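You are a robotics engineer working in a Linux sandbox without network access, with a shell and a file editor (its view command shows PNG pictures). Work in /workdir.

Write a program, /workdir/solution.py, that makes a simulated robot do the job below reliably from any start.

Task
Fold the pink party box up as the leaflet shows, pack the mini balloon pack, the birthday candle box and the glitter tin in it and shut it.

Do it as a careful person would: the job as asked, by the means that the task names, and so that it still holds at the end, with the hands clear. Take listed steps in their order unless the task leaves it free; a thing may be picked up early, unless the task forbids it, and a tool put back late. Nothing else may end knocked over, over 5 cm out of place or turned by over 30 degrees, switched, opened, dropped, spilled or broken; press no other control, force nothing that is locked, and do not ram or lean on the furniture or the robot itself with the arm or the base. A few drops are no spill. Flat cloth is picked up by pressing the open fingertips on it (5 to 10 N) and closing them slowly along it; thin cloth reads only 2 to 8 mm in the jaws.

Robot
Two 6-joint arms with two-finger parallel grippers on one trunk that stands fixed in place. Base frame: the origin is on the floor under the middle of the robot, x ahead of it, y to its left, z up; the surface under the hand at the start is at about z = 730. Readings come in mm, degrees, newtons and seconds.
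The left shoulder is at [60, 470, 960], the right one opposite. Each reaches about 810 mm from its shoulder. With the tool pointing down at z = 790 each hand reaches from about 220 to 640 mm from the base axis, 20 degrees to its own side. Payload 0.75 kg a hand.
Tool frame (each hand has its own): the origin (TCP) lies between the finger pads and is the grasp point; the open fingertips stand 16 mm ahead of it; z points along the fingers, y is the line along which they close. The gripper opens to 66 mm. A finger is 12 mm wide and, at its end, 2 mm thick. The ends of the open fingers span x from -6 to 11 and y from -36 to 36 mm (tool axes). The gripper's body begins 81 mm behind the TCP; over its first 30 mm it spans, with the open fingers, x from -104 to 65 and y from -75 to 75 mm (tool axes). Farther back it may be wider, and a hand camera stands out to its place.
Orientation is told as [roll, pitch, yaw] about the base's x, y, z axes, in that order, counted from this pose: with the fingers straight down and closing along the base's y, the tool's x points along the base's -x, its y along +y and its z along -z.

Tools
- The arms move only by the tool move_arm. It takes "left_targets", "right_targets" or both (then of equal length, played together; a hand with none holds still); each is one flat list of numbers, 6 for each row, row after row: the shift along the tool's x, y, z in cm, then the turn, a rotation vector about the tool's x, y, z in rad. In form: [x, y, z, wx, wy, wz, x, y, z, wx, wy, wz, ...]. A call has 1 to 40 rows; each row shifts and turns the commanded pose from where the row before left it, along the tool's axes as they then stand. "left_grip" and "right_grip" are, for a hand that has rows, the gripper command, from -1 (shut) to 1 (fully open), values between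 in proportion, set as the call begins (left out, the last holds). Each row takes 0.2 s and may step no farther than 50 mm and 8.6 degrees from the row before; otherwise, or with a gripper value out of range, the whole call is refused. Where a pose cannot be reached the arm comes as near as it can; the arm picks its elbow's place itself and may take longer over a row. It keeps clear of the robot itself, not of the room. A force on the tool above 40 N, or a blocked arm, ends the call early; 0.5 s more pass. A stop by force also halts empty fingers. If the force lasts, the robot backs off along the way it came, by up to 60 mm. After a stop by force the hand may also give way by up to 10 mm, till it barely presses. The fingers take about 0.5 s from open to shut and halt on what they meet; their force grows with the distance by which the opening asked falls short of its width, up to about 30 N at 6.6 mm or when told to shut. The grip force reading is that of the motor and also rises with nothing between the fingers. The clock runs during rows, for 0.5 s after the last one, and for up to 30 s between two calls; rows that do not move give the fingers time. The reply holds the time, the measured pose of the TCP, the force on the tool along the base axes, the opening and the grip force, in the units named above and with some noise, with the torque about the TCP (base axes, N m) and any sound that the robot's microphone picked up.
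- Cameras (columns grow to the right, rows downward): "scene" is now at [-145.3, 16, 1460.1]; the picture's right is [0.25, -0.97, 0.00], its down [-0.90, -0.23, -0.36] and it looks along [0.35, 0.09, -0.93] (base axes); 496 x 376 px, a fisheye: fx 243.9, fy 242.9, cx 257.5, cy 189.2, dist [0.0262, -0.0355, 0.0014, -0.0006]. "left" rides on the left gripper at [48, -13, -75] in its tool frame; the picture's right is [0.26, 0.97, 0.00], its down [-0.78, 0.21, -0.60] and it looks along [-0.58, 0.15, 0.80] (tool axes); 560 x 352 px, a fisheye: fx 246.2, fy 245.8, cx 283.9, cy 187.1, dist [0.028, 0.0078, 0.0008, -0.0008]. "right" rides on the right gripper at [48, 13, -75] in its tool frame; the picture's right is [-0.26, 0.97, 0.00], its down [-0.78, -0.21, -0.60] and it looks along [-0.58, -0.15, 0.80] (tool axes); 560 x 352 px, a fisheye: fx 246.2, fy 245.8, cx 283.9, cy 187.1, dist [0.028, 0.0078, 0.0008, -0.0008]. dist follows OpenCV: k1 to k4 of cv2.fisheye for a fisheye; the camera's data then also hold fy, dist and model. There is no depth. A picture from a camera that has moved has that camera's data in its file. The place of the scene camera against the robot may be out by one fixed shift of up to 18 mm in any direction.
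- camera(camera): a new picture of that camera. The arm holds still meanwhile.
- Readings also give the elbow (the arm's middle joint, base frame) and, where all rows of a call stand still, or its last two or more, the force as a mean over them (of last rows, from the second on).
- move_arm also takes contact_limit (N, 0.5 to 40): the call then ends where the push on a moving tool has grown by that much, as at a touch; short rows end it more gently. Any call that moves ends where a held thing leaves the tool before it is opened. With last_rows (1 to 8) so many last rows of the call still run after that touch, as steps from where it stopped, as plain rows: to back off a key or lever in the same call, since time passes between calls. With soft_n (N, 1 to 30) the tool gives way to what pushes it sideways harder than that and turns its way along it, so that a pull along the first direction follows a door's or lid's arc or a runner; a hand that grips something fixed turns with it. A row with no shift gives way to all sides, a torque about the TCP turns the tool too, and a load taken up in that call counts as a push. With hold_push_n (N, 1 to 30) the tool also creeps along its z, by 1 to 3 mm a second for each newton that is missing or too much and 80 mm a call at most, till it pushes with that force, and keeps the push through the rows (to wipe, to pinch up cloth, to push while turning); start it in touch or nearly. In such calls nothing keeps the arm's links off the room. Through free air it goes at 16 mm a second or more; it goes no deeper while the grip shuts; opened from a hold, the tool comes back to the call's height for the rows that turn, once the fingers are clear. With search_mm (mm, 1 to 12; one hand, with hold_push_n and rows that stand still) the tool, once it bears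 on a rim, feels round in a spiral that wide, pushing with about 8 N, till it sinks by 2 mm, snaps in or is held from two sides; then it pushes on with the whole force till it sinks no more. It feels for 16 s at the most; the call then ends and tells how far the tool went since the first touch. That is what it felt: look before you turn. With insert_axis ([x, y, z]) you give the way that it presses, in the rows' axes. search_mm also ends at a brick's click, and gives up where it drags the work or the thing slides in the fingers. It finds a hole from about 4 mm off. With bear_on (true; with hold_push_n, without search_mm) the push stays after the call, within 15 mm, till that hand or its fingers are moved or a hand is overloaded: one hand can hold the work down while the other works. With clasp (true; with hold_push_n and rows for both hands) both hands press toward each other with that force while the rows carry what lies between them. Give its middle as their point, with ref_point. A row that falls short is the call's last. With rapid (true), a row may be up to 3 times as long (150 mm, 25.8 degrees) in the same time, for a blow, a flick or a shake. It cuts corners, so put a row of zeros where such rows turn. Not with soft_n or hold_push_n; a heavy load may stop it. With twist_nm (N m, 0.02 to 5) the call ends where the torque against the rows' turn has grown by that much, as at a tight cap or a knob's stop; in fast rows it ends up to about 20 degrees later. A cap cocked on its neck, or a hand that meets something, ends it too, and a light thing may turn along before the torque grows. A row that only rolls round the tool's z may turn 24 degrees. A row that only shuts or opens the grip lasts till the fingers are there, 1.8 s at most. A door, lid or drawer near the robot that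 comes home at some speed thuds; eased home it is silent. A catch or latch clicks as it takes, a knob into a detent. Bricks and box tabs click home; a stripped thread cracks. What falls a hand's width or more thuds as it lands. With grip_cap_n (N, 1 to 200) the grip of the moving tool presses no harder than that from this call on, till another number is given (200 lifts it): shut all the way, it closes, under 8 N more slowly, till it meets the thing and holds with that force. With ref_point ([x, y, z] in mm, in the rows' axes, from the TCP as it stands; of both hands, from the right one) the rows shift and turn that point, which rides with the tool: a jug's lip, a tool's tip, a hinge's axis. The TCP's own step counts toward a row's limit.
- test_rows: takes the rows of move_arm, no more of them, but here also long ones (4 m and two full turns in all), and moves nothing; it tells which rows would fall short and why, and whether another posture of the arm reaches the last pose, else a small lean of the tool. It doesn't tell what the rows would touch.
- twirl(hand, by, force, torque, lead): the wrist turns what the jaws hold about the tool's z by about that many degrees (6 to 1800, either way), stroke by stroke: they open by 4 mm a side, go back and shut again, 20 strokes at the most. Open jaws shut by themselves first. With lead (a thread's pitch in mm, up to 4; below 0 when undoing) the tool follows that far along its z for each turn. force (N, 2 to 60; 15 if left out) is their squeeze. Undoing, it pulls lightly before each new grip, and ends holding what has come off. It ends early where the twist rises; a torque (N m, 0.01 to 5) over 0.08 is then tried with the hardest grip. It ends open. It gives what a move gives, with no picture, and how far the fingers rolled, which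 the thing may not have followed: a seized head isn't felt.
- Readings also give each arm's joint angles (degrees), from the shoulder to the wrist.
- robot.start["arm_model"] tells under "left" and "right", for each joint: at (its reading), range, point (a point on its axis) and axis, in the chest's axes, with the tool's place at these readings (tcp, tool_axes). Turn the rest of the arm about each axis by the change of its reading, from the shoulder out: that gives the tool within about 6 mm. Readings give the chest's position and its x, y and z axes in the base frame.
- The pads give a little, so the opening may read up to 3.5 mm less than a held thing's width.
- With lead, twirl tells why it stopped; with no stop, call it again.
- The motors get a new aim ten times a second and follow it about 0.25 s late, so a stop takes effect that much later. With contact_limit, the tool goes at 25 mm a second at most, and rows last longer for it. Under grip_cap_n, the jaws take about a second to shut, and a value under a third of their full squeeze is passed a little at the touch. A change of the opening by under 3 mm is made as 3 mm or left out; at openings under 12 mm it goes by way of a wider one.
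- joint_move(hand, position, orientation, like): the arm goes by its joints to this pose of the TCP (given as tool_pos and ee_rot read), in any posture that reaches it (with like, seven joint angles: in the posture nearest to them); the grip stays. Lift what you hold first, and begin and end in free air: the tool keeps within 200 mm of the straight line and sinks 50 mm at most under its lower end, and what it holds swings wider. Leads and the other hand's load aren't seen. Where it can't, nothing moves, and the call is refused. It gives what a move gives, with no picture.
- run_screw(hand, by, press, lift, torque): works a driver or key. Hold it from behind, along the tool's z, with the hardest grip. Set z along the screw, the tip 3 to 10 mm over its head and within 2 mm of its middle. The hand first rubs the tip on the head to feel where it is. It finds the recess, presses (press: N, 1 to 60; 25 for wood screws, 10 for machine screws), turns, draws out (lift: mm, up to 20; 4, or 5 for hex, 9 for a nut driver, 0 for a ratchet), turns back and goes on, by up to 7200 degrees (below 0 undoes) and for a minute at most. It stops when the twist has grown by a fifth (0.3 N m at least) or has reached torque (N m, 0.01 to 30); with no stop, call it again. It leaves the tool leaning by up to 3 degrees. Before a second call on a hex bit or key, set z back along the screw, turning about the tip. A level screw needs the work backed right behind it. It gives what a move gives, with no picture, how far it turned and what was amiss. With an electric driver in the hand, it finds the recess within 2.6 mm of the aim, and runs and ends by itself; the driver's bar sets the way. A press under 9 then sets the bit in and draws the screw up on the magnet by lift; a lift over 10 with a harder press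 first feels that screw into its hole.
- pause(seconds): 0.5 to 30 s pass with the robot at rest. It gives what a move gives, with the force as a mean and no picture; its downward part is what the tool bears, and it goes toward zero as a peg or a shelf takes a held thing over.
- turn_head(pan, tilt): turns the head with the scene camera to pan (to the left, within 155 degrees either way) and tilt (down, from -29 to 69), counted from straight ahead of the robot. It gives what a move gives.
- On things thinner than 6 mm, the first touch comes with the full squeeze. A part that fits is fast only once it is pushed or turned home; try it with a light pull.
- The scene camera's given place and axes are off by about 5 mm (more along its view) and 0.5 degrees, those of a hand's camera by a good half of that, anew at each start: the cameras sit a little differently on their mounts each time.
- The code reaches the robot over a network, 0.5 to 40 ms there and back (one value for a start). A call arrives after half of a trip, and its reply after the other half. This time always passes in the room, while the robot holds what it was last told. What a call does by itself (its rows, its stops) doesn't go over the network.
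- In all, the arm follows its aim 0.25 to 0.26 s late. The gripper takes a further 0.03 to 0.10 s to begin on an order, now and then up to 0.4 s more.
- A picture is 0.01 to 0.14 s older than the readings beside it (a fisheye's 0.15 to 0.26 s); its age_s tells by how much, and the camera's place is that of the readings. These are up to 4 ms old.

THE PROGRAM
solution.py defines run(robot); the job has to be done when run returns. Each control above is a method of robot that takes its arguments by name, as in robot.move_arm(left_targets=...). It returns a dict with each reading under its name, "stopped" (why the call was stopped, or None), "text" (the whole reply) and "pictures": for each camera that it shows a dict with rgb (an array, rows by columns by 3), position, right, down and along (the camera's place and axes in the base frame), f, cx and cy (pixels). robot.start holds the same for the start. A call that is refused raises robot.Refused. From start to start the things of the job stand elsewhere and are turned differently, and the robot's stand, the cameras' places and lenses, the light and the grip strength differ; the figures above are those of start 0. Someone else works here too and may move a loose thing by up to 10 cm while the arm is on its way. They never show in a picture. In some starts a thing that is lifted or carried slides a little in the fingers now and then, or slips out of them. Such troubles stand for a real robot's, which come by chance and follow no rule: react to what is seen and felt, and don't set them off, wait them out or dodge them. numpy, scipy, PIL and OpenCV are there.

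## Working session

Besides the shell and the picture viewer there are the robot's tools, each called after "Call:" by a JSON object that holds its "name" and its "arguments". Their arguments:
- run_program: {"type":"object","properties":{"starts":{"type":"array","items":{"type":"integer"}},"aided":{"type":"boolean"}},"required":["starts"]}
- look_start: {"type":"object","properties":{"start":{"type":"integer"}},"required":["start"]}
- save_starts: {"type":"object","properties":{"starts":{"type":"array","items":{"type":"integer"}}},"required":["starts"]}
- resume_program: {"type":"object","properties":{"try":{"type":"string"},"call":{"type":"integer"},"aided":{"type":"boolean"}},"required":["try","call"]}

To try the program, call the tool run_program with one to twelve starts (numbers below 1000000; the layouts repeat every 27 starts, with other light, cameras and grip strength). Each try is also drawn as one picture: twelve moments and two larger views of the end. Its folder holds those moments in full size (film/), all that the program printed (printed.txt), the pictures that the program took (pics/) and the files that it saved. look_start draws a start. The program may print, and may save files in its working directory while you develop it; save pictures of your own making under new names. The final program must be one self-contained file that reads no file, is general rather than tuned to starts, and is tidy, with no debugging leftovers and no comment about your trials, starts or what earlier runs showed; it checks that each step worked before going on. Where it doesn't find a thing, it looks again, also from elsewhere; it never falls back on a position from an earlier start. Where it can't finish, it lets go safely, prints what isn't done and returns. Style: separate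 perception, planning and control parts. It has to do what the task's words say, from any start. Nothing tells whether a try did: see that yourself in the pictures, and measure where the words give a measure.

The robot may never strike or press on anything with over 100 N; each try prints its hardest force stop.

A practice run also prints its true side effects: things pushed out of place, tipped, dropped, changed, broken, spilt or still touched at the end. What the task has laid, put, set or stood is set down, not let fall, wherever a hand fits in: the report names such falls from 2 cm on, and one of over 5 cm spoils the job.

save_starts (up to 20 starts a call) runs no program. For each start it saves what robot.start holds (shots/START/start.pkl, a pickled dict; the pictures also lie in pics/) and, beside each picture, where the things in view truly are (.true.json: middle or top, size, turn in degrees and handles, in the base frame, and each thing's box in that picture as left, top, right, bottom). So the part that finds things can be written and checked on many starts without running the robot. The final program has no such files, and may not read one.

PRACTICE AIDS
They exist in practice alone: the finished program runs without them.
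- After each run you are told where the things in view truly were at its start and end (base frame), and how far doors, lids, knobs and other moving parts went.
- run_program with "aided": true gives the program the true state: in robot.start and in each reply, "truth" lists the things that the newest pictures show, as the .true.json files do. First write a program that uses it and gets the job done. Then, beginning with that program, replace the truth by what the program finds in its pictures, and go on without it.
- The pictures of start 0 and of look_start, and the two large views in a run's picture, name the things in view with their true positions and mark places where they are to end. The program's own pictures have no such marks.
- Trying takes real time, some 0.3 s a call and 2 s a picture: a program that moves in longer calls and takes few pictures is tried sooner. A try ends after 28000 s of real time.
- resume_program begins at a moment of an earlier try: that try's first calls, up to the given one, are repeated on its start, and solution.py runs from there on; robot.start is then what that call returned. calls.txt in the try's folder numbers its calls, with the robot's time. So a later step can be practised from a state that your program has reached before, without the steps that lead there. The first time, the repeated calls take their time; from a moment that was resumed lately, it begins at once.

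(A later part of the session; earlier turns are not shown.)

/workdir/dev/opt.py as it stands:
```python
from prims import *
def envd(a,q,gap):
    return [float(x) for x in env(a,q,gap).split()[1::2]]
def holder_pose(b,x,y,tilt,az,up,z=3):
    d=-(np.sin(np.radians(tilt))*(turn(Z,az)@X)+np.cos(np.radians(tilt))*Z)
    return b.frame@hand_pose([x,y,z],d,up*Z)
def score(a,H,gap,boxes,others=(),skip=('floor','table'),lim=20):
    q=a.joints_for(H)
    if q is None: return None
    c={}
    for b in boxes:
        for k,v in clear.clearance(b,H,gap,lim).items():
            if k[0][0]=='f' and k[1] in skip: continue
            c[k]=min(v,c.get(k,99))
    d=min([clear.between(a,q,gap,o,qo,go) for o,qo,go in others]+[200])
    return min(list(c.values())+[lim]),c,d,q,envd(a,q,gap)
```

```bash
cd /workdir; cat src/geom.py src/kinematics.py src/box.py src/room.py
```

```text
import numpy as np
import cv2
from scipy.ndimage import map_coordinates
from scipy.optimize import least_squares
from scipy.spatial import cKDTree
from scipy.spatial.transform import Rotation

# ---------------------------------------------------------------------------
# Geometry. Lengths are in mm, angles in degrees, poses are 4 x 4 matrices.
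# ---------------------------------------------------------------------------

X, Y, Z = np.eye(3)
FINGERS_DOWN = np.diag([-1.0, 1.0, -1.0])


class Trouble(Exception):
    """A step did not work out."""


def unit(v):
    v = np.asarray(v, float)
    return v / (np.linalg.norm(v, axis=-1, keepdims=True) + 1e-12)


def turn(axis, angle):
    x, y, z = unit(axis)
    k = np.array([[0, -z, y], [z, 0, -x], [-y, x, 0]])
    a = np.radians(angle)
    return np.eye(3) + np.sin(a) * k + (1 - np.cos(a)) * k @ k


def from_rotvec(v):
    return turn(v, np.linalg.norm(v))


def to_rotvec(r):
    return np.degrees(cv2.Rodrigues(np.ascontiguousarray(r))[0].ravel())


def pose(position=(0, 0, 0), rotation=None):
    t = np.eye(4)
    t[:3, 3] = position
    if rotation is not None:
        t[:3, :3] = rotation
    return t


def inverse(t):
    return pose(-t[:3, :3].T @ t[:3, 3], t[:3, :3].T)


def apply(t, points):
    return np.asarray(points, float) @ t[:3, :3].T + t[:3, 3]


def hinge(point, axis, angle):
    r = turn(axis, angle)
    return pose(np.asarray(point, float) - r @ point, r)


def raised(hand, height):
    return pose(height * Z) @ hand


def backed(hand, distance):
    return hand @ pose(-distance * Z)


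def blend(a, b, f):
    r = a[:3, :3] @ from_rotvec(f * to_rotvec(a[:3, :3].T @ b[:3, :3]))
    return pose(a[:3, 3] + f * (b[:3, 3] - a[:3, 3]), r)


def gap_between(a, b):
    """Distance and angle between two poses."""
    return (np.linalg.norm(a[:3, 3] - b[:3, 3]),
            np.linalg.norm(to_rotvec(a[:3, :3].T @ b[:3, :3])))


def from_rpy(rpy):
    return Rotation.from_euler("xyz", rpy, degrees=True).as_matrix() @ FINGERS_DOWN


def to_rpy(r):
    return Rotation.from_matrix(r @ FINGERS_DOWN).as_euler("xyz", degrees=True)


def heading(t):
    return np.degrees(np.arctan2(t[1, 0], t[0, 0]))


def wrap(angle, period=360.0):
    return (angle + period / 2) % period - period / 2
from geom import *

# ---------------------------------------------------------------------------
# Arm model
# ---------------------------------------------------------------------------

JOINTS = [0, 1, 3, 4, 5, 6]
LINK_MASS = (0.8, 0.32, 0.41, 0.12, 0.75)


class Chain:
    """The joints of one arm as the motors know them."""

    def __init__(self, start, side):
        model = start["arm_model"][side]
        chest = np.array(start["chest position"], float) * Z
        self.home = np.array(model["at"], float)[JOINTS]
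        self.limits = np.array(model["range"], float)[JOINTS]
        self.points = np.array(model["point"], float)[JOINTS] + chest
        self.axes = unit(np.array(model["axis"], float)[JOINTS])
        axes = Rotation.from_matrix(np.array(model["tool_axes"]).T).as_matrix()
        self.tool = pose(np.array(model["tcp"]) + chest, axes)
        self.cross = np.array([np.cross(np.eye(3), a) for a in self.axes])
        self.cross2 = self.cross @ self.cross

    def links(self, q):
        """Tool pose, joint points and joint axes."""
        a = np.radians(q - self.home)[:, None, None]
        turns = np.eye(3) + np.sin(a) * self.cross + (1 - np.cos(a)) * self.cross2
        r, t = np.eye(3), np.zeros(3)
        points, axes = np.empty((6, 3)), np.empty((6, 3))
        for i in range(6):
            points[i], axes[i] = r @ self.points[i] + t, r @ self.axes[i]
            r = r @ turns[i]
            t = points[i] - r @ self.points[i]
        return pose(t, r) @ self.tool, points, axes

    def forward(self, q):
        return self.links(q)[0]

    def solve(self, target, q):
        """Joint angles near q for a tool pose, or None."""
        q = np.array(q, float)
        for _ in range(30):
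            tool, points, axes = self.links(q)
            shift = target[:3, 3] - tool[:3, 3]
            spin = to_rotvec(target[:3, :3] @ tool[:3, :3].T)
            if np.abs(shift).max() < 0.01 and np.abs(spin).max() < 0.005:
                return q
            jacobian = np.vstack([np.radians(np.cross(axes, tool[:3, 3] - points).T), axes.T])
            step = np.linalg.solve(jacobian.T @ jacobian + 1e-6 * np.eye(6), jacobian.T @ np.r_[shift, spin])
            q += step * min(1.0, 25.0 / np.abs(step).max())
        return None

    def posture(self, target):
        """Joint angles for a tool pose with the elbow up and the wrist bent forward, or None."""
        wrist = apply(target, apply(inverse(self.tool), self.points[4])) - self.points[1]
        swing = np.degrees(np.arctan2(wrist[1], wrist[0])) * self.axes[0, 2]
        home = self.points[4] - self.points[1]
        q = self.home.copy()
        q[0] += swing - np.degrees(np.arctan2(home[1], home[0])) * self.axes[0, 2]
        q[1:5] = 30, 90, 0, 60
        q[5] += wrap(to_rotvec(self.forward(q)[:3, :3].T @ target[:3, :3])[2])
        q = self.solve(target, q)
        if q is None:
            return None
        if wrap(q[4]) < 0:
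            q[3:] = q[3] + 180, -q[4], q[5] + 180
        return wrap(q)

    def within(self, q, margin=2.0):
        return bool((q > self.limits[:, 0] + margin).all() and (q < self.limits[:, 1] - margin).all())

    def load(self, q, force=(0, 0, 0), point=(0, 0, 0)):
        """Torque about each joint (N m) of the arm's weight and of a force on a point of the tool."""
        tool, p, axes = self.links(q)
        centres = [(p[1] + p[2]) / 2, (p[2] + p[3]) / 2, (p[3] + p[4]) / 2,
                   p[4] + 45 * tool[:3, 2], apply(tool, [-10, 0, -100])]
        torque = (np.cross(apply(tool, point) - p, force) * axes).sum(1)
        for link, (mass, centre) in enumerate(zip(LINK_MASS, centres), 1):
            lever = centre - p[:link + 1]
            torque[:link + 1] += 9.81 * mass * (lever[:, 0] * axes[:link + 1, 1] - lever[:, 1] * axes[:link + 1, 0])
        return torque / 1000
from geom import *

# ---------------------------------------------------------------------------
# The box. Its frame lies on the table under the middle of the floor, with x
# towards the lid. Outlines and creases are those of the flat blank.
# ---------------------------------------------------------------------------

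TABLE = 730.0
CARD = 3.0
LEFT, RIGHT = 1, -1
SIDE_NAME = {LEFT: "left", RIGHT: "right"}


class Panel:
    """A piece of card. `crease` is a point of its crease, `out` points from there across the panel."""

    def __init__(self, parent, crease, out, outline):
        self.parent = parent
        self.crease = np.array([*crease, CARD / 2])
        self.out = np.array([*out, 0.0])
        self.axis = np.cross(self.out, Z)
        self.outline = np.array(outline, float)
        self.length = ((self.outline - self.crease[:2]) @ self.out[:2]).max()
        low, high = self.outline.min(0), self.outline.max(0)
        xs, ys = (np.linspace(a, b, int((b - a) / 6) + 2) for a, b in zip(low, high))
        grid = np.array([(x, y, CARD / 2) for x in xs for y in ys])
        self.grid = grid[self.covers(grid, -1.5)]

    def covers(self, points, margin=0.0):
        """Which points of the flat blank's plane lie on this panel."""
        contour = self.outline.astype(np.float32)
        return np.array([cv2.pointPolygonTest(contour, (float(x), float(y)), True) > margin for x, y in points[:, :2]])


def both_halves(half):
    return half + [(x, -y) for x, y in reversed(half) if y]


def cut_panels():
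    panels = {
        "floor": Panel(None, (0, 0), (1, 0), both_halves([(-51.5, 83.3), (51.5, 83.3)])),
        "front wall": Panel("floor", (-51.5, 0), (-1, 0), both_halves(
            [(-98, 0), (-101, 7), (-107.3, 10), (-107.3, 80), (-51.5, 80)])),
        "back wall": Panel("floor", (51.5, 0), (1, 0), both_halves([(51.5, 80), (106.4, 80)])),
        "lid": Panel("back wall", (106.4, 0), (1, 0), both_halves([(106.4, 72), (206.2, 72)])),
        "tuck flap": Panel("lid", (206.2, 0), (1, 0), both_halves(
            [(206.2, 67.7), (235, 67.7), (243, 66), (249.4, 61.8), (253.7, 55.3), (255.2, 47.7)])),
    }
    ear = [(54.5, 80), (54.5, 127.7), (89.5, 127.7), (104.5, 100), (104.5, 80)]
    for m, side in SIDE_NAME.items():
        for name, parent, y, outline in (
                ("front ear", "front wall", 80, [(-x, y) for x, y in ear]),
                ("back ear", "back wall", 80, ear),
                ("outer wall", "floor", 83.3, [(-53, 83.3), (-53, 138.3), (53, 138.3), (53, 83.3)]),
                ("wall top", side + " outer wall", 138.3, [(-49.3, 138.3), (-49.3, 145), (49.3, 145), (49.3, 138.3)]),
                ("inner wall", side + " wall top", 145, [(-49.3, 145), (-46.3, 197), (46.3, 197), (49.3, 145)]),
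                ("lid wing", "lid", 72, [(109, 72), (122.7, 98.5), (135, 108.2), (152, 118.3), (184, 118.3), (199, 72)])):
            panels[f"{side} {name}"] = Panel(parent, (0, m * y), (0, m), [(x, m * y) for x, y in outline])
        panels[side + " wall top"].length += panels[side + " inner wall"].length
    return panels


PANELS = cut_panels()


class Box:
    """Where the box stands and how far each crease is folded."""

    def __init__(self, x, y, yaw, angles=None, tilt=np.eye(4)):
        self.place = np.array([x, y, yaw], float)
        self.tilt = tilt
        self.angles = {name: 0.0 for name in PANELS if name != "floor"}
        self.angles.update(angles or {})

    @property
    def frame(self):
        return pose([*self.place[:2], TABLE], turn(Z, self.place[2])) @ self.tilt

    def folded(self, changes):
        return Box(*self.place, {**self.angles, **changes}, self.tilt)

    def frames(self):
        """For each panel, the pose that takes points of the flat blank to the room."""
        frames = {"floor": self.frame}
        for name, angle in self.angles.items():
            panel = PANELS[name]
            frames[name] = frames[panel.parent] @ hinge(panel.crease, panel.axis, angle)
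        return frames
from kinematics import *
from box import *

# ---------------------------------------------------------------------------
# Planning: room for the arms
# ---------------------------------------------------------------------------


def lofted(sections, spacing):
    """Points on the skin of a body given by its cross sections (z, x from, x to, y from, y to)."""
    points = []
    for a, b in zip(sections, sections[1:]):
        for z, x0, x1, y0, y1 in np.linspace(a, b, int(abs(a[0] - b[0]) / spacing) + 2):
            xs, ys = (np.linspace(lo, hi, int((hi - lo) / spacing) + 2) for lo, hi in ((x0, x1), (y0, y1)))
            points += [(x, y, z) for x in xs for y in ys if x in (x0, x1) or y in (y0, y1)]
    return np.array(points)


FINGER = lofted([(0, -3.5, 6, 0, 2), (-20, -11, 11, 1.7, 10), (-60, -26, 22, 5, 24), (-88, -31, 25, 6, 28)], 10)
PALM = np.vstack([lofted(part, 14) for part in (
    [(-88, -24, 15, -76, 76), (-116, -24, 15, -76, 76)],
    [(-95, 15, 63, -25, 25), (-118, 15, 63, -25, 25)],
    [(-110, -40, 25, -20, 20), (-160, -40, 25, -25, 25), (-245, -32, 32, -32, 32)],
    [(-113, -105, -75, -24, 24), (-145, -120, -40, -24, 24), (-163, -100, -40, -24, 24)])])


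def hand_points(gap):
    finger = FINGER + [0, gap / 2, 0]
    return np.vstack([finger, finger * [1, -1, 1], PALM])


def arm_points(arm, q, gap):
    """Points on the hand and the forearm."""
    joints = arm.chain.links(q)[1]
    forearm = np.linspace(joints[4], joints[2], 12)[:, None] + 32 * np.vstack([np.eye(3), -np.eye(3)])
    return np.vstack([apply(arm.hand_at(q), hand_points(gap)), forearm.reshape(-1, 3)])


def box_points(box):
    return np.vstack([apply(frame, PANELS[name].grid) for name, frame in box.frames().items()])


def room_left(points):
    """How far points stay from the table, the robot's own platform, the leaflet, the goods and the shelf."""
    x, y, h = points[:, 0], points[:, 1], points[:, 2] - TABLE

    def outside(*distances):
        return np.linalg.norm(np.maximum(distances, 0), axis=0).min()
    return min(h.min(), outside(x - 177, h - 107), outside(490 + 0.3 * h - x, 350 - y, h - 230),
               outside(y - 8, h - 26), outside(560 - x, y + 330))


def free_way(arm, other, box, end, gap, margin=22.0):
    """Joint positions to pass on the way to `end`: the first of some ways that keeps clear, or else the clearest."""
    things = cKDTree(box_points(box))
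    neighbour = cKDTree(arm_points(other, other.aim, other.gap))

    def clearance(q):
        points = arm_points(arm, q, gap)
        return min(things.query(points, distance_upper_bound=60)[0].min(), room_left(points),
                   neighbour.query(points, distance_upper_bound=80)[0].min() - 15)

    def above(q, height, back):
        return arm.joints_for(raised(backed(arm.hand_at(q), back), height), q)

    wanted = min(margin, clearance(arm.aim) - 2, clearance(end) - 2)
    ways = [[end]]
    for height, back in ((60, 0), (0, 60), (60, 60), (130, 0), (130, 60), (200, 0)):
        first, last = above(arm.aim, height, back), above(end, height, back)
        ways += [[first, end], [last, end], [first, last, end]]
    best = -np.inf, [end]
    for way in ways:
        if any(q is None for q in way):
            continue
        least = np.inf
        for a, b in zip([arm.aim] + way, way):
            for q in np.linspace(a, b, int(np.abs(b - a).max() / 4) + 3)[1:]:
                least = min(least, clearance(q))
                if least < best[0]:
                    break
        if least >= wanted:
            return way
        if least > best[0]:
            best = least, way
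    return best[1]
```

```bash
cd /workdir; cat src/control.py
```

```text
from room import *

# ---------------------------------------------------------------------------
# Control. A hand's pose is that of the point between the ends of its fingers.
# ---------------------------------------------------------------------------

TIP = pose([2.5, 0, 16])
OPENING = 66.0
SAG = np.array([0.15, 0.152, 0.135, 0.85, 0.85, 0.85])
DEAD_BAND = np.array([0.27, 0.0, 0.48, 0.18, 0.16, 0.38])
DEAD_BAND_BY_LOAD = np.array([0.0, 0.093, 0.0, 0.0, 0.0, 0.0])
PUSH_GAIN = 1.3
ROW_TIME = 0.2
JOINT_STEP = 10.0


def camera_mount(side):
    m = 1 if side == "left" else -1
    axes = np.array([[0.2560 * m, 0.9667, 0], [-0.7757, 0.2054 * m, -0.5968], [-0.5769, 0.1528 * m, 0.8024]])
    return pose([48, -13 * m, -75], Rotation.from_matrix(axes.T).as_matrix())


class Arm:
    """One arm: its calibration, its state and the rows that drive it."""

    def __init__(self, start, side):
        self.side = side
        self.chain = Chain(start, side)
        self.mount = camera_mount(side)
        self.errors = np.zeros(15)
        self.joints = self.chain.home.copy()
        self.read(start)
        self.resync()

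    def hand_at(self, q, errors=None):
        """True hand pose for joint readings. Errors: joint zeros, shoulder shift, camera shift and turn."""
        e = self.errors if errors is None else errors
        return pose(e[6:9]) @ self.chain.forward(q + e[:6]) @ TIP

    def camera_at(self, q, errors=None):
        e = self.errors if errors is None else errors
        mount = pose(e[9:12], from_rotvec(e[12:15])) @ pose(rotation=self.mount[:3, :3])
        return self.hand_at(q, e) @ inverse(TIP) @ pose(self.mount[:3, 3]) @ mount

    def joints_for(self, hand, seed=None):
        """Joint readings for a hand pose, next to the seed if one is given; None if out of reach."""
        tool = pose(-self.errors[6:9]) @ hand @ inverse(TIP)
        q = self.chain.posture(tool) if seed is None else self.chain.solve(tool, seed + self.errors[:6])
        if q is None or not self.chain.within(q - self.errors[:6]):
            return None
        return q - self.errors[:6]

    @property
    def hand(self):
        return self.hand_at(self.joints)

    @property
    def goal(self):
        return self.hand_at(self.aim)

    def read(self, reply):
        s = self.side
        self.reading = pose(reply[s + "_tool_pos"], from_rpy(reply[s + "_ee_rot"]))
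        rough = np.array(reply[s + "_joint angles"], float)[JOINTS]
        fine = self.chain.solve(self.reading, rough)
        self.joints = rough if fine is None or np.abs(fine - rough).max() > 1 else fine
        self.gap = reply[s + "_finger_gap"]
        self.force = np.array(reply.get(s + "_mean force", reply[s + "_contact_force"]), float)

    def resync(self):
        """The robot has set its command so that the arm stays; how exactly is not known."""
        self.command = self.chain.forward(self.joints - SAG * self.chain.load(self.joints))
        self.command_known = False
        self.aim = self.joints.copy()
        self.lead = np.zeros(6)
        self.trim = np.zeros(6)
        self.push, self.push_point = np.zeros(3), np.zeros(3)

    def drive(self, q):
        """The row that takes the joints to q, given their sag and their friction."""
        self.lead = np.clip(self.lead + (q - self.aim) / 0.15, -1, 1)
        self.aim = q
        weight, load = self.chain.load(q), self.chain.load(q, -PUSH_GAIN * self.push, apply(TIP, self.push_point))
        if self.push.any():
            self.lead[1] = np.sign(weight - load)[1]
        band = DEAD_BAND + DEAD_BAND_BY_LOAD * np.abs(weight)
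        return self.row_to(self.chain.forward(q + self.trim - SAG * load + band * self.lead))

    def row_to(self, command):
        step = inverse(self.command) @ command
        self.command = command
        return [*(step[:3, 3] / 10), *np.radians(to_rotvec(step[:3, :3]))]


class Body:
    """Both arms, moved by hand poses in the base frame."""

    def __init__(self, robot):
        self.robot = robot
        self.left, self.right = Arm(robot.start, "left"), Arm(robot.start, "right")
        self.heard = ""
        self.box = None

    def take(self, reply):
        self.left.read(reply)
        self.right.read(reply)
        self.heard += reply.get("text", "")
        return reply

    def wake(self, arm):
        """Makes the commanded pose known; the hand has to be in free air."""
        q = arm.joints
        command = arm.chain.forward(q - SAG * arm.chain.load(q))
        self.take(self.robot.joint_move(hand=arm.side, position=command[:3, 3].tolist(),
                                        orientation=to_rpy(command[:3, :3]).tolist()))
        arm.resync()
        arm.command, arm.command_known, arm.aim = command, True, q

    def play(self, arm, path, gap=None, still=0, **options):
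        """Runs through joint positions, a row each. Returns why it stopped early, or None."""
        path = list(path) + [path[-1]] * still
        if gap is not None:
            options[arm.side + "_grip"] = float(np.clip(2 * gap / OPENING - 1, -1, 1))
        for first in range(0, len(path), 40):
            rows = [float(v) for q in path[first:first + 40] for v in arm.drive(q)]
            reply = self.take(self.robot.move_arm(**{arm.side + "_targets": rows}, **options))
            if reply["stopped"] or "out of reach" in reply["text"]:
                arm.resync()
                return reply["stopped"] or "out of reach"
        return None

    @staticmethod
    def line(arm, *poses, speed=110, spin=30):
        """Joint positions along straight lines through the poses."""
        path, here = [arm.aim], arm.goal
        for target in poses:
            distance, angle = gap_between(here, target)
            rows = max(1, int(np.ceil(max(distance / speed, angle / spin) / ROW_TIME)))
            while True:
                part = [path[-1]]
                for row in range(1, rows + 1):
                    part.append(arm.joints_for(blend(here, target, row / rows), part[-1]))
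                    if part[-1] is None:
                        raise Trouble(f"the {arm.side} arm does not reach {np.round(target[:3, 3])}")
                if np.abs(np.diff(part, axis=0)).max() < JOINT_STEP or rows > 60:
                    break
                rows += 1 + rows // 2
            path += part[1:]
            here = target
        return path[1:]

    def move(self, arm, poses, speed=110, spin=30, **options):
        return self.play(arm, self.line(arm, *poses, speed=speed, spin=spin), **options)

    def swing(self, arm, target, gap=None, **options):
        """To a pose by the joints, round what stands in the way."""
        if not arm.command_known:
            self.wake(arm)
        end = arm.joints_for(target)
        if end is None:
            raise Trouble(f"the {arm.side} arm does not reach {np.round(target[:3, 3])}")
        other = self.right if arm is self.left else self.left
        path = [arm.aim]
        for stop in free_way(arm, other, self.box, end, max(arm.gap, gap or 0)):
            probe = [arm.chain.forward(q) for q in np.linspace(path[-1], stop, 11)]
            distance, angle = 10 * np.max([gap_between(a, b) for a, b in zip(probe, probe[1:])], axis=0)
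            rows = int(np.ceil(max(distance / 35, angle / 6.8, np.abs(stop - path[-1]).max() / 8, 1)))
            path += list(np.linspace(path[-1], stop, rows + 1)[1:])
        arm.trim[:] = 0
        return self.play(arm, path[1:], gap=gap, **options)

    def grip(self, arm, gap, still=2, **options):
        return self.play(arm, [arm.aim], gap=gap, still=still, **options)

    def glide(self, arm, target, away=9 * Z, **options):
        """Comes to a pose exactly: no joint turns back on the last stretch, and the error on the way is taken up."""
        end = arm.joints_for(target, arm.aim)
        near = None if end is None else arm.joints_for(pose(away) @ target, end)
        if near is None:
            raise Trouble(f"the {arm.side} arm does not reach {np.round(target[:3, 3])}")
        step = np.where(near < end, -1, 1) * np.maximum(np.abs(near - end), 0.4)
        stopped = self.play(arm, self.line(arm, arm.hand_at(end + 2.5 * step)) + [end + 1.7 * step, end + step], **options)
        if stopped:
            return stopped
        arm.trim += np.clip(arm.aim - arm.joints, -1, 1)
        return self.play(arm, [end + step / 2, end], **options)

    def press(self, arm, contact, force, point=(0, 0, 0)):
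        """Comes down on a surface and bears on it. Returns how much higher the surface was than thought."""
        self.glide(arm, contact)
        arm.push, arm.push_point = -force * Z, np.array(point, float)
        self.play(arm, [arm.aim])
        height = (apply(arm.hand, point) - apply(contact, point))[2]
        if abs(height) > 0.7:
            self.move(arm, [raised(contact, height)])
        return height

    def let_up(self, arm, poses, **options):
        """Stops pushing and moves on."""
        arm.push = np.zeros(3)
        return self.move(arm, poses, **options)
```

```bash
cd /workdir; cat src/plan.py; cat dev/job.py; cat dry.sh
```

```text
from room import *

# ---------------------------------------------------------------------------
# Planning: hand poses for the moves that fold the box
# ---------------------------------------------------------------------------


def hand_pose(point, pointing, camera):
    """The fingers point along `pointing`; the small camera is on the side of `camera`."""
    z = unit(pointing)
    y = unit(np.cross(z, camera))
    return pose(point, np.column_stack([np.cross(y, z), y, z]))


def slant(side, outward, ahead=0.0):
    """Downward; the wrist stands out to one side of the box and towards its lid by these angles."""
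    return -unit([np.tan(np.radians(ahead)), side * np.tan(np.radians(outward)), 1])


def pitched(x, angle, height=0.0):
    """The blank raised, with its lid end turned up about the line across it at x."""
    return pose(height * Z) @ hinge([x, 0, 0], Y, -angle)


def lever_stance(box, name, along, camera):
    """One fingertip inside a flap's crease, the other beyond its edge: the hand's pose, the first one's inset, the span."""
    panel = PANELS[name]
    angle = np.radians(box.angles[name])
    reach, height = panel.length * np.cos(angle), panel.length * np.sin(angle)
    inset = max(min(9, 0.55 * (65.3 - reach)), min(16, 60 - reach))
    pivot = panel.crease - panel.out * inset + panel.axis * along + CARD / 2 * Z
    hand = box.frame @ pose(pivot, turn(panel.axis, -2.65)) @ hand_pose(panel.out * 65.3 / 2, -Z, camera)
    return hand, inset, inset + reach - 0.09 * height


def wall_grip(box, angle):
    """The front wall pinched from its edge, as it stands at that angle."""
    return box.folded({"front wall": angle}).frames()["front wall"] @ hand_pose([-72.5, 30, CARD / 2], X, Y)


def flap_grip(box, y):
    """The right side flap pinched from its end."""
    return box.frame @ hand_pose([-5, -y, CARD / 2], Y, -X)


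def back_grip(box):
    """The back wall pinched from its left upper corner."""
    return box.frames()["back wall"] @ hand_pose([96.5, 71, CARD / 2], turn(Z, -41) @ -Y, X)


def hold_down(box, side):
    """Both fingertips on a flat outer wall."""
    return box.frame @ hand_pose([0, side * 118, CARD + 1], slant(side, 22), side * Y)


# The hand's slant (outward, ahead) and its turn about itself at the start, the middle and the end of an ear's way.
EAR_STANCE = {
    (LEFT, "back"): ((39, 41, 41), (5, -13, -20), (113, 158, 142)),
    (LEFT, "front"): ((32, 26, 26), (1, 2, 4), (82, 56, 50)),
    (RIGHT, "back"): ((29, 31, 30), (-1, -15, -20), (104, 133, 135)),
    (RIGHT, "front"): ((17, 18, 32), (-7, -9, 8), (76, 38, 26)),
}
EAR_GAP = {"back": 36.0, "front": 26.0}


def ear_push(box, side, end, angle, away=0.0):
    """The ear stands between the fingers, and the outer one's tip pushes it near its lower edge."""
    name, sign = f"{SIDE_NAME[side]} {end} ear", 1 if end == "back" else -1
    outward, ahead, spin = (np.interp(angle, [0, 72, 144], knots) for knots in EAR_STANCE[side, end])
    wall = np.interp(angle, [0, 100], [box.angles[end + " wall"], 90])
    axes, ear = box.frame[:3, :3], box.folded({name: angle, end + " wall": wall}).frames()[name]
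    reach = np.interp(angle, [0, 80, 144], [37, 31, 38])
    tip = hand_pose(apply(ear, [sign * 65.5, side * (80 + reach), 0]),
                    axes @ slant(side, outward, ahead), axes @ turn(Z, side * spin) @ X)
    finger = np.array([1, sign * side, 1])
    depth = apply(inverse(ear) @ tip, FINGER[FINGER[:, 2] == 0] * finger)[:, 2].max()
    return pose(-(depth + away) * ear[:3, 2]) @ tip @ pose([0, -finger[1] * EAR_GAP[end] / 2, 0])


def inner_wall(box, side, outer, fold):
    """The inner wall's frame with the side wall raised by `outer` and folded over at its top by `fold`."""
    name = SIDE_NAME[side]
    top = np.interp(fold, [0, 100, 180], [0, 90, 90])
    angles = {name + " outer wall": outer, name + " wall top": top, name + " inner wall": fold - top}
    return box.folded(angles).frames()[name + " inner wall"]


def edge_push(box, side, fold, gap, away=0.0):
    """Open jaws round the inner wall; the pad that is farther from the box pushes its edge up."""
    outward = side * box.frame[:3, 1]
    edge = apply(inner_wall(box, side, 0, fold), [-14, side * 197, 0])
    return hand_pose(edge - min(21, edge[2] - TABLE - 13) * Z + (away - gap / 2) * outward, -Z, box.frame[:3, 0])


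def side_grip(box, side, outer, fold):
    """The inner wall pinched from its edge."""
    return inner_wall(box, side, outer, fold) @ hand_pose([-14, side * 176, CARD / 2], -side * Y, X)


def roll_push(box, side, outer, fold, gap, lean=0.0, away=0.0):
    """Open jaws; the finger that is nearer to the box bears with its tip on the inner wall."""
    hand = hand_pose((0, 0, 0), box.frame[:3, :3] @ slant(side, lean), box.frame[:3, 0])
    across = hand[:3, 1] * np.sign(hand[:3, 1] @ box.frame[:3, 1] * side)
    tip = apply(inner_wall(box, side, outer, fold), [-14, side * 182, -1 - away])
    return pose(tip + across * gap / 2) @ hand


def roll_span(fold):
    """From the fingertip on the inner wall to the outer wall's face."""
    return 9 + 37 * np.sin(np.radians(180 - fold))


def ear_draw(box, side, front, back):
    """The fingers lie across the top edges of both ears, with the walls at these angles: the hand's pose and gap."""
    name = SIDE_NAME[side]
    frames = box.folded({"front wall": front, "back wall": back}).frames()
    a, b = (apply(frames[f"{name} {end} ear"], [sign * 95.5, side * 116.6, CARD / 2])
            for end, sign in (("front", -1), ("back", 1)))
    hand = hand_pose((a + b) / 2, box.frame[:3, :3] @ slant(side, 48), side * box.frame[:3, 1])
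    return hand @ pose([-8, 0, 9]), np.linalg.norm(a - b) - 6
"""Job with start-9 calibration and the true state"""
import sys; sys.path[:0]=['/workdir/dev','/workdir/src']
from rig import *
from steps import *
from opt import envd
class Dev(Job):
    def __init__(s,robot,place=None,run=None,**ang):
        s.dry=isinstance(robot,Fake); s.T={}; super().__init__(Logged(robot)); s.true=None; s.worst={}; s.n=0; s.now=0
        for a in(s.left,s.right): a.errors=np.array(CAL[a.side],float)
        s.truth(robot.start if s.dry else s.robot.camera(camera='scene')); s.box=s.true
        if s.dry and place: s.box=s.true=Box(*place,{k.replace('_',' '):v for k,v in ang.items()})
        elif run and not s.dry: s.restore(run,robot.start['t'])
        elif ang: s.box=s.true=s.true.folded({k.replace('_',' '):v for k,v in ang.items() if k.replace('_',' ') not in s.T})
    KEYS=('command','command_known','aim','lead','trim','push','push_point')
    states={}
    def keep(s):
        import pickle,copy
        s.states[s.now]=copy.deepcopy(([{k:getattr(a,k) for k in s.KEYS} for a in(s.left,s.right)],(s.box.place,s.box.angles,s.box.tilt),s.true.angles)); pickle.dump(s.states,open('states.pkl','wb'))
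    def restore(s,run,t):
        import pickle
        S=pickle.load(open('/workdir/runs/%s/states.pkl'%run,'rb')); k=min(S,key=lambda k:abs(k-t)); assert abs(k-t)<.5,(t,list(S))
        for a,d in zip((s.left,s.right),S[k][0]): a.__dict__.update(d)
        s.box=Box(*S[k][1][0],*S[k][1][1:]); s.true=s.true.folded({n:v for n,v in S[k][2].items() if n not in s.T})
    def truth(s,o):
        if 'truth' not in o or (s.dry and s.true): return
        t=o['truth']; t=t['things'] if isinstance(t,dict) else t
        s.T={x['name'].replace('pink party ','').replace('box ',''):x for x in t}
        ang=dict(s.true.angles) if s.true else {}; ang.update({n:x['now'] for n,x in s.T.items() if n in PANELS})
        p=s.T['box']['centre'][:2]+[s.T['box']['yaw']+90] if 'box' in s.T else s.true.place
        N=[n for n in s.T if n in PANELS and 'ear' not in n and 'wing' not in n]
        def res(x):
            F=Box(*x,ang).frames(); return np.concatenate([(apply(F[n],PANELS[n].crease)-s.T[n]['pivot'])[:2] for n in N]+[(x-p)*[1,1,.5]])
        s.true=Box(*least_squares(res,np.array(p,float)).x,ang)
    def take(s,o):
        super().take(o); s.truth(o); s.now=o.get('t',0); s.n+=1; t=o.get('text','')
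        if o.get('stopped'): print('STOP',o['stopped'][:110])
        for w in('click','thud','crack','out of reach'):
            if w in t: print('HEARD',t[max(0,t.find(w)-40):t.find(w)+100].replace('\n',' '))
        return o
    def shot(s,cam):
        o=s.robot.camera(camera=cam); s.truth(o); s.now=o.get('t',s.now); A={a.side:a for a in(s.left,s.right)}
        s.robot.note('shot',cam=cam,hands={n:a.hand for n,a in A.items()},cams={n:a.camera_at(a.joints) for n,a in A.items()},gaps={n:a.gap for n,a in A.items()},joints={n:a.joints for n,a in A.items()},box=(s.true.place,s.true.angles))
    def look(s,expected={}):
        s.box=s.box.folded(expected)
        if s.dry: return
        s.shot('scene'); s.box=Box(*s.true.place,{**s.box.angles,**{n:x['now'] for n,x in s.T.items() if n in PANELS}})
    def press(s,a,c,f,point=(0,0,0)):
        if not s.dry: return super().press(a,c,f,point)
        s.move(a,[c]); return 0
    def glide(s,a,t,away=9*Z,**k):
        return s.move(a,[t],**k) if s.dry else super().glide(a,t,away,**k)
    def play(s,a,path,gap=None,**k):
        if s.dry:
            o=s.right if a is s.left else s.left; g=a.gap if gap is None else gap
            for q in list(path)[::2]:
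                e=envd(a,q,g); W=clear.cloud(a,q,g)
                for n,v in zip(('stand','plat','board','arms','q5','lim'),e+[clear.between(a,q,g,o,o.aim,o.gap),abs(q[4]),min((q-a.chain.limits[:,0]).min(),(a.chain.limits[:,1]-q).min())]):
                    s.worst[n]=min(v,s.worst.get(n,999))
        return super().play(a,path,gap=gap,**k)
    def swing(s,a,t,**k):
        import control,time
        if not s.dry: return super().swing(a,t,**k)
        P=[]; old=s.play; s.play=lambda a,path,**kk:(P.extend(path),old(a,path,**kk))[1]; t0=time.time(); r=super().swing(a,t,**k); del s.play
        T=cKDTree(box_points(s.box)); s.worst['swing']=min(s.worst.get('swing',99),min(T.query(arm_points(a,q,a.gap))[0].min() for q in P)); return r
    def note(s,lab,a,*names):
        if s.dry:
            print(lab,a.side[0],' '.join('%s %.0f'%kv for kv in s.worst.items() if kv[1]<30)); s.worst={}; return
        s.shot('scene'); T=dict(s.T)
        for c in(a.side,'left' if a.side=='right' else 'right'):
            if any(n not in T for n in names): s.shot(c); T.update(s.T)
        s.T=T; s.keep()
        B=s.true.frame; h=inverse(B)@a.hand; f=lambda v,p=0:'['+' '.join('%.*f'%(p,x) for x in v)+']'
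        print('%.0fs'%s.now,lab,f(h[:3,3]),'e',f(B[:3,:3].T@(a.hand-a.goal)[:3,3]),'g%.1f'%a.gap,'F',f(B[:3,:3].T@a.force),' '.join('%s=%.0f%s'%(short(n),s.true.angles[n],'' if n in s.T else '?') for n in names),f(s.true.place),'t%s'%s.T.get('box',{}).get('tilt'))
#!/bin/bash
mkdir -p /tmp/dry; cd /tmp/dry; python3 -c "
import sys; sys.path.insert(0,'/workdir/dev')
import exp,runpy
f=exp.Fake(${1:-9}); runpy.run_path('/workdir/solution.py')['run'](f)
for k,q in f.qs.items():
    if q: print(k,exp.np.min(q,0),exp.np.max(q,0),'max step',abs(exp.np.diff(q,axis=0)).max(0) if len(q)>1 else '')
"
```

```bash
cd /workdir; cat src/steps.py
```

```text
from control import *
from plan import *

# ---------------------------------------------------------------------------
# The job, step by step
# ---------------------------------------------------------------------------

WORKPLACE = np.array([350.0, 158.0, 0.0])
SETTING_TIME = 8.0


class Job(Body):

    def note(self, label, arm, *names):
        pass

    def wait(self, seconds):
        self.take(self.robot.pause(seconds=seconds))

    def arm_at(self, side):
        return self.left if side == LEFT else self.right

    def let_go(self, arm, gap=44, distance=70):
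        here = arm.goal
        self.let_up(arm, [here, here, backed(here, distance)], gap=gap, grip_cap_n=200)

    def park(self, arm):
        where = [330, 330, 1010] if arm is self.left else [330, -150, 1000]
        self.swing(arm, hand_pose(where, -Z, -X))

    def lever(self, name, along, camera, top):
        """Raises a flap: the jaws squeeze between its edge and the card inside its crease, and the hand rolls."""
        arm, panel, axes = self.left, PANELS[name], self.box.frame[:3, :3]
        start = np.radians(self.box.angles[name])
        stance, inset, span = lever_stance(self.box, name, along, camera)
        inner = -np.sign(stance[:3, 1] @ axes @ panel.out)
        self.swing(arm, raised(stance, 45 + panel.length * np.sin(start)), gap=OPENING, grip_cap_n=200)
        self.press(arm, stance, 20)
        arm.aim, arm.trim[:], arm.push_point = arm.joints.copy(), 0, np.array([1.2, inner * 32, 0])
        self.move(arm, [pose(axes @ panel.out * ((65.3 - span) / 2 + 1)) @ arm.goal], gap=0, grip_cap_n=13, still=6)
        hand, tip = arm.hand, np.array([1.2, inner * arm.gap / 2, 0])
        arm.aim, arm.trim[:], arm.push_point = arm.joints.copy(), 0, tip

        def at(roll):
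            shift = inner * inset * (np.cos(start) - np.cos(start + np.radians(1.1 * roll))) / 2
            return hinge(apply(hand, tip), axes @ panel.axis, roll) @ hand @ pose([0, shift, 0])
        if start < 0.15:
            self.move(arm, [at(1.1)], still=1)
        self.move(arm, [at(r) for r in np.linspace(0, top, 11)[1:]], spin=40, still=2, grip_cap_n=10)
        self.move(arm, [at(top - r) for r in (6, 12, 18)], spin=40)
        self.let_up(arm, [raised(arm.goal, h) for h in (6, 14, 60)], gap=OPENING, grip_cap_n=200)
        self.look({name: 0.6 * (np.degrees(start) + 1.1 * top) - 8})
        self.note("lever", arm, name, "left inner wall")

    def raise_front_wall(self):
        """Pinches the wall and folds it far over, so that it springs back to about upright. Keeps hold of it."""
        arm = self.left
        grip = wall_grip(self.box, 85)
        self.swing(arm, raised(grip, 70), gap=60)
        self.move(arm, [raised(grip, -1)])
        self.move(arm, [grip], gap=0, grip_cap_n=200, still=3)
        self.move(arm, [wall_grip(self.box, a) for a in np.linspace(85, 141, 8)[1:]], spin=25)
        self.wait(SETTING_TIME)
        self.move(arm, [wall_grip(self.box, a) for a in np.linspace(141, 85, 8)[1:]], spin=25)
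        self.box = self.box.folded({"front wall": 82})
        self.note("front", arm, "front wall")

    def hand_over(self):
        """The left hand lifts the front of the blank and the right one takes it by its right flap."""
        left, right, start, angles = self.left, self.right, self.box.place, self.box.angles

        def lifted(f):
            place = start + (np.array([340, 150, 0]) - start) * np.clip(1.4 * f - 0.4, 0, 1)
            return Box(*place, angles, pitched(255, -30 * min(1, 1.5 * f)))
        self.move(left, [wall_grip(lifted(f), 85) for f in np.linspace(0, 1, 9)[1:]], speed=70, spin=20)
        self.box = lifted(1)
        grip = flap_grip(self.box, 132)
        self.swing(right, backed(grip, 110), gap=56)
        self.move(right, [grip])
        self.grip(right, 0, still=3)
        self.note("flap", right, "right outer wall")
        self.let_go(left, 40, 60)

    def take_back_wall(self):
        """The right hand holds the blank out and the left one takes it by its back wall."""
        left, right = self.left, self.right
        box = Box(330, 60, 22, self.box.angles, pitched(-5, 22, 190))
        grip, hold = back_grip(box), flap_grip(box, 132)
        self.swing(left, raised(backed(grip, 130), 30), gap=56)
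        self.move(right, [hinge(hold[:3, 3], box.frame[:3, 0], 4.5) @ hold], spin=25)
        self.box = box
        self.move(left, [backed(grip, 90), grip])
        self.grip(left, 0, still=3)
        self.note("back", left, "back wall")

    def crease_right_flap(self):
        """Before it lets go, the right hand bends the end of its flap up."""
        right, box = self.right, self.box
        grip = flap_grip(box, 141)
        self.grip(right, 20)
        self.move(right, [grip])
        self.grip(right, 0, still=3)
        self.note("regrip", right)
        bent = [hinge(apply(grip, 3 * Z), -box.frame[:3, 0], a) @ grip for a in np.linspace(0, 104, 12)]
        self.move(right, bent[1:], spin=35, speed=150)
        self.move(right, bent[-2:4:-1], spin=35)
        self.let_go(right, 40)
        self.box = box.folded({"right wall top": 50})
        self.note("crease", right, "right wall top", "right inner wall", "right outer wall")
        self.park(right)

    def raise_back_wall(self):
        """Sets the blank down by its back wall and folds that far over."""
        arm, landing, folding = self.left, np.array([335.0, 170, 18]), np.array([362.0, 205, 6])

        def at(angle, place, height=1.0):
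            return raised(back_grip(Box(*place, {"back wall": angle})), height)
        self.move(arm, [at(36, landing - [18, 0, 0], 62)], speed=90)
        self.move(arm, [at(38, landing - [5, 0, 0], 30), at(44, landing, 3)], speed=50)
        self.move(arm, [at(a, landing + (folding - landing) * min(1, (a - 44) / 60))
                        for a in np.linspace(44, 138, 16)[1:]], spin=25)
        self.wait(SETTING_TIME)
        self.move(arm, [at(a, folding) for a in np.linspace(138, 86, 8)[1:]], spin=25)
        self.move(arm, [at(84, WORKPLACE)], speed=70)
        self.let_go(arm, 40)
        self.box = Box(*WORKPLACE, self.box.angles)
        self.look({"back wall": 78})
        self.note("back", arm, "back wall", "front wall")

    def hold(self, side):
        """That side's hand holds the blank down on the table."""
        arm, stance = self.arm_at(side), hold_down(self.box, side)
        self.swing(arm, backed(stance, 90), gap=60)
        height = self.press(arm, stance, 20)
        self.note("hold %.1f" % height, arm)

    def fold_ear(self, side, end):
        arm, name = self.arm_at(side), f"{SIDE_NAME[side]} {end} ear"
        start = ear_push(self.box, side, end, 0, away=EAR_GAP[end] / 2 - 3)
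        self.swing(arm, pose(side * 42 * self.box.frame[:3, 1] + 26 * Z) @ start, gap=EAR_GAP[end])
        self.move(arm, [start])
        self.move(arm, [ear_push(self.box, side, end, a) for a in np.linspace(0, 143, 16)[1:]], speed=60)
        self.wait(SETTING_TIME)
        path = [ear_push(self.box, side, end, a, away=1) for a in np.linspace(143, 72, 6)[1:]]
        self.move(arm, path + [raised(path[-1], 60)], speed=80)
        self.look({name: 84})
        self.note("off", arm, name, end + " wall")

    def release(self, arm):
        self.let_up(arm, [backed(arm.hand, 12), backed(arm.hand, 90)])

    def raise_side(self, side):
        """Takes the side flap by its inner wall and draws the outer wall up against the ears."""
        arm, name, box = self.arm_at(side), SIDE_NAME[side], self.box
        names = name + " outer wall", name + " wall top", name + " inner wall"
        bend = box.angles[name + " wall top"] + box.angles[name + " inner wall"]
        start = edge_push(box, side, bend, 54, away=12)
        self.swing(arm, raised(start, 60), gap=54)
        self.move(arm, [start])
        self.move(arm, [edge_push(box, side, f, 54) for f in np.linspace(bend, 62, 4)], speed=60)
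        self.move(arm, [edge_push(box, side, 75, 34), side_grip(box, side, 0, 88)], gap=16, speed=60)
        self.grip(arm, 0, still=3)
        self.move(arm, [side_grip(box, side, 84 * t, 88 - 60 * t) for t in np.linspace(0, 1, 10)[1:]], speed=60)
        self.note("up", arm, *names)
        self.wait(SETTING_TIME)
        self.move(arm, [side_grip(box, side, 66, 33), side_grip(box, side, 52, 38)], speed=60)
        self.let_go(arm, 30, 45)
        self.look({names[0]: 50, names[1]: 38, names[2]: 0})
        self.note("off", arm, *names)

    def draw_ears(self, side):
        """Two fingers bear on the ears' top edges and draw them together, which holds both long walls upright."""
        arm, name = self.arm_at(side), SIDE_NAME[side]
        walls = np.array([self.box.angles["front wall"], self.box.angles["back wall"]])
        stance, gap = ear_draw(self.box, side, *walls)
        self.swing(arm, raised(backed(stance, 50), 30), gap=gap)
        self.move(arm, [raised(stance, 14)])
        self.press(arm, stance, 6)
        for part in (0.33, 0.67, 1):
            stance, gap = ear_draw(self.box, side, *(walls + part * (94 - walls)))
            arm.push = -(6 + 6 * part) * Z
            self.move(arm, [stance])
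            self.grip(arm, gap, still=1)
        self.look({"front wall": 90, "back wall": 90})
        self.note("draw", arm, "front wall", "back wall", name + " front ear", name + " back ear")

    def roll_side(self, side):
        """Pushes the flap over the ears, then squeezes it till its tab locks. Keeps hold of the wall."""
        arm, name, box = self.arm_at(side), SIDE_NAME[side], self.box
        names = name + " outer wall", name + " wall top", name + " inner wall"
        outer, fold = box.angles[names[0]], box.angles[names[1]] + box.angles[names[2]]
        lean = 0 if side == LEFT else 18
        start = roll_push(box, side, outer, fold, 58, away=22)
        self.move(arm, [raised(start, 45), start], gap=58)
        states = np.vstack([np.linspace((outer, fold), (86, 62), 6), np.linspace((86, 62), (88, 116), 7)[1:]])
        path = [roll_push(box, side, outer, fold, 58, lean * np.clip(fold / 60 - 0.6, 0, 1)) for outer, fold in states]
        self.move(arm, path[:9], speed=60)
        self.note("sweep", arm, *names)
        self.move(arm, path[9:], speed=60)
        self.note("sweep", arm, *names)
        for fold in (130, 144, 158, 170):
            gap = roll_span(fold) + 2
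            self.move(arm, [roll_push(box, side, 90, fold, gap, lean * max(0, 162 - fold) / 47)], gap=gap)
            self.note("squeeze %d" % fold, arm, *names, "back wall", "front wall")
        arm.push = -8 * Z
        self.move(arm, [roll_push(box, side, 90, 180, 9)], gap=0, still=3)
        self.note("shut", arm, *names, "back wall", "front wall")
```

Call:
{"name": "run_program", "arguments": {"starts": [9], "aided": true}}

```text
start 9: the program crashed; ended at 256 s after 132 calls; force stops 0; side effects: partybox right side is still touched; picture: runs/052_start9/film.png
truly, at the start (base frame, mm): pink party box middle [358.0, 220.0, 731.0], turned -92.0 degrees; mini balloon pack middle [347.0, -141.0, 747.0], turned 90.0 degrees; pink party box inside top [362.0, 220.0, 733.0], turned -92.0 degrees; birthday candle box middle [517.0, -151.0, 747.0], turned 83.0 degrees; glitter tin middle [432.0, -146.0, 747.0], turned 86.0 degrees; pink party box back wall middle [437.0, 218.0, 731.0], turned to -0.0 degrees (shut 90.0, open 0.0); pink party box right back ear middle [433.0, 116.0, 731.0], turned to 0.0 degrees (shut 90.0, open 0.0); pink party box front wall middle [280.0, 222.0, 731.0], turned to 0.0 degrees (shut 90.0, open 0.0); pink party box right outer wall middle [355.0, 109.0, 731.0], turned to -0.0 degrees (shut 90.0, open 0.0); pink party box left back ear middle [439.0, 320.0, 731.0], turned to 0.0 degrees (shut 90.0, open 0.0); pink party box left outer wall middle [362.0, 331.0, 731.0], turned to -0.0 degrees (shut 90.0, open 0.0); pink party box lid middle [515.0, 215.0, 731.0], turned to -0.0 degrees (shut 90.0, open 0.0); pink party box right wall top middle [354.0, 78.0, 731.0], turned to -0.0 degrees (shut 90.0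, open 0.0); pink party box right front ear middle [278.0, 120.0, 731.0], turned to -0.0 degrees (shut 90.0, open 0.0); pink party box left wall top middle [362.0, 362.0, 731.0], turned to -0.0 degrees (shut 90.0, open 0.0); pink party box right lid wing middle [513.0, 124.0, 731.0], turned to 0.0 degrees (shut 90.0, open 0.0)
truly, at the end (base frame, mm): pink party box middle [351.0, 155.0, 731.0], turned -90.0 degrees; mini balloon pack middle [347.0, -141.0, 747.0], turned 90.0 degrees; pink party box inside top [355.0, 155.0, 733.0], turned -90.0 degrees; birthday candle box middle [517.0, -151.0, 747.0], turned 83.0 degrees; glitter tin middle [432.0, -146.0, 747.0], turned 86.0 degrees; pink party box right outer wall middle [351.0, 44.0, 731.0], turned to -0.1 degrees (shut 90.0, open 0.0); pink party box right wall top middle [351.0, 15.0, 734.0], turned to 45.5 degrees (shut 90.0, open 0.0); pink party box right inner wall middle [351.0, -6.0, 756.0], turned to 1.0 degrees (shut 90.0, open 0.0); pink party box right front ear middle [315.0, 72.0, 762.0], turned to 81.1 degrees (shut 90.0, open 0.0); pink party box right back ear middle [388.0, 74.0, 763.0], turned to 85.4 degrees (shut 90.0, open 0.0); pink party box left inner wall middle [350.0, 284.0, 804.0], turned to 33.4 degrees (shut 90.0, open 0.0); pink party box left wall top middle [350.0, 278.0, 775.0], turned to 0.7 degrees (shut 90.0, open 0.0); pink party box left lid wing middle [433.0, 247.0, 832.0], turned to 0.2 degrees (shut 90.0, open 0.0); pink party box left front ear middle [315.0, 238.0, 762.0], turned to 82.6 degrees (shut 90.0, open 0.0); pink party box right lid wing middle [433.0, 64.0, 832.0], turned to 0.1 degrees (shut 90.0, open 0.0); pink party box left outer wall middle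 [350.0, 257.0, 752.0], turned to 48.0 degrees (shut 90.0, open 0.0)
truly, parts that move: pink party box back wall turns from 90 (shut) to 0 (open) degrees: -0 at the start, -0.5 to 135 on the way, 73.1 at the end; pink party box right back ear turns from 90 (shut) to 0 (open) degrees: 0 at the start, -0.7 to 144.6 on the way, 85.4 at the end; pink party box front wall turns from 90 (shut) to 0 (open) degrees: 0 at the start, 0 to 138.8 on the way, 77.8 at the end; pink party box right outer wall turns from 90 (shut) to 0 (open) degrees: -0 at the start, -5.4 to 2.7 on the way, -0.1 at the end; pink party box left back ear turns from 90 (shut) to 0 (open) degrees: 0 at the start, -0.6 to 141.4 on the way, 83.3 at the end; pink party box left outer wall turns from 90 (shut) to 0 (open) degrees: -0 at the start, -0.2 to 85.9 on the way, 48 at the end; pink party box lid turns from 90 (shut) to 0 (open) degrees: -0 at the start, -0 to 0.7 on the way, 0.3 at the end; pink party box right wall top turns from 90 (shut) to 0 (open) degrees: -0 at the start, -0 to 91.5 on the way, 45.5 at the end
t22
137s back [59 128 92] e [-2 0 -1] g40.2 F [7 -1 -7] bw=77 fw=81 [350 154 -0] t0
148s hold 1.3 [-0 118 5] e [0 -1 0] g60.0 F [-4 2 22]  [350 154 -0] t0
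167s off [9 -81 80] e [-1 -1 -1] g36.3 F [-1 0 -6] rbe=86 bw=74? [351 154 -0] t0
186s off [-16 -84 80] e [0 -1 -1] g26.1 F [0 -1 -5] rfe=81 fw=78 [350 154 -0] t0
194s hold 2.5 [-0 -118 6] e [1 2 0] g60.0 F [-2 -2 19]  [350 156 0] t0
212s off [-13 86 82] e [-0 -1 2] g26.1 F [-0 -2 -6] lfe=83 fw=78 [350 156 0] t0
231s off [19 80 86] e [1 0 -1] g36.0 F [3 0 -7] lbe=83 bw=73? [350 156 0] t0
244s up [-14 77 92] e [-0 1 1] g1.8 F [-7 8 1] low=85 lwt=1 liw=26 [350 155 0] t1
256s off [-15 117 127] e [-1 -1 -1] g30.0 F [-1 -1 -5] low=48 lwt=1 liw=33 [351 155 0] t0
Traceback (most recent call last):
  File "solution.py", line 8, in run
    g.fold_ear(LEFT,'front'); g.fold_ear(LEFT,'back'); g.raise_side(LEFT); g.release(R); g.look(); g.draw_ears(RIGHT); g.roll_side(LEFT)
                                                                           ~~~~~~~~~^^^
  File "/workdir/src/steps.py", line 150, in release
    self.let_up(arm, [backed(arm.hand, 12), backed(arm.hand, 90)])
    ~~~~~~~~~~~^^^^^^^^^^^^^^^^^^^^^^^^^^^^^^^^^^^^^^^^^^^^^^^^^^^
  File "/workdir/src/control.py", line 201, in let_up
    return self.move(arm, poses, **options)
           ~~~~~~~~~^^^^^^^^^^^^^^^^^^^^^^^
  File "/workdir/src/control.py", line 153, in move
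    return self.play(arm, self.line(arm, *poses, speed=speed, spin=spin), **options)
           ~~~~~~~~~^^^^^^^^^^^^^^^^^^^^^^^^^^^^^^^^^^^^^^^^^^^^^^^^^^^^^^^^^^^^^^^^
  File "/workdir/dev/job.py", line 59, in play
    return super().play(a,path,gap=gap,**k)
           ~~~~~~~~~~~~^^^^^^^^^^^^^^^^^^^^
  File "/workdir/src/control.py", line 126, in play
    reply = self.take(self.robot.move_arm(**{arm.side + "_targets": rows}, **options))
                      ~~~~~~~~~~~~~~~~~~~^^^^^^^^^^^^^^^^^^^^^^^^^^^^^^^^^^^^^^^^^^^^
  File "/workdir/dev/base.py", line 21, in call
    o=getattr(s._r,name)(**k); s._put(name,k,o); return o
Refused: row 1 steps farther than a row can; nothing moved
```

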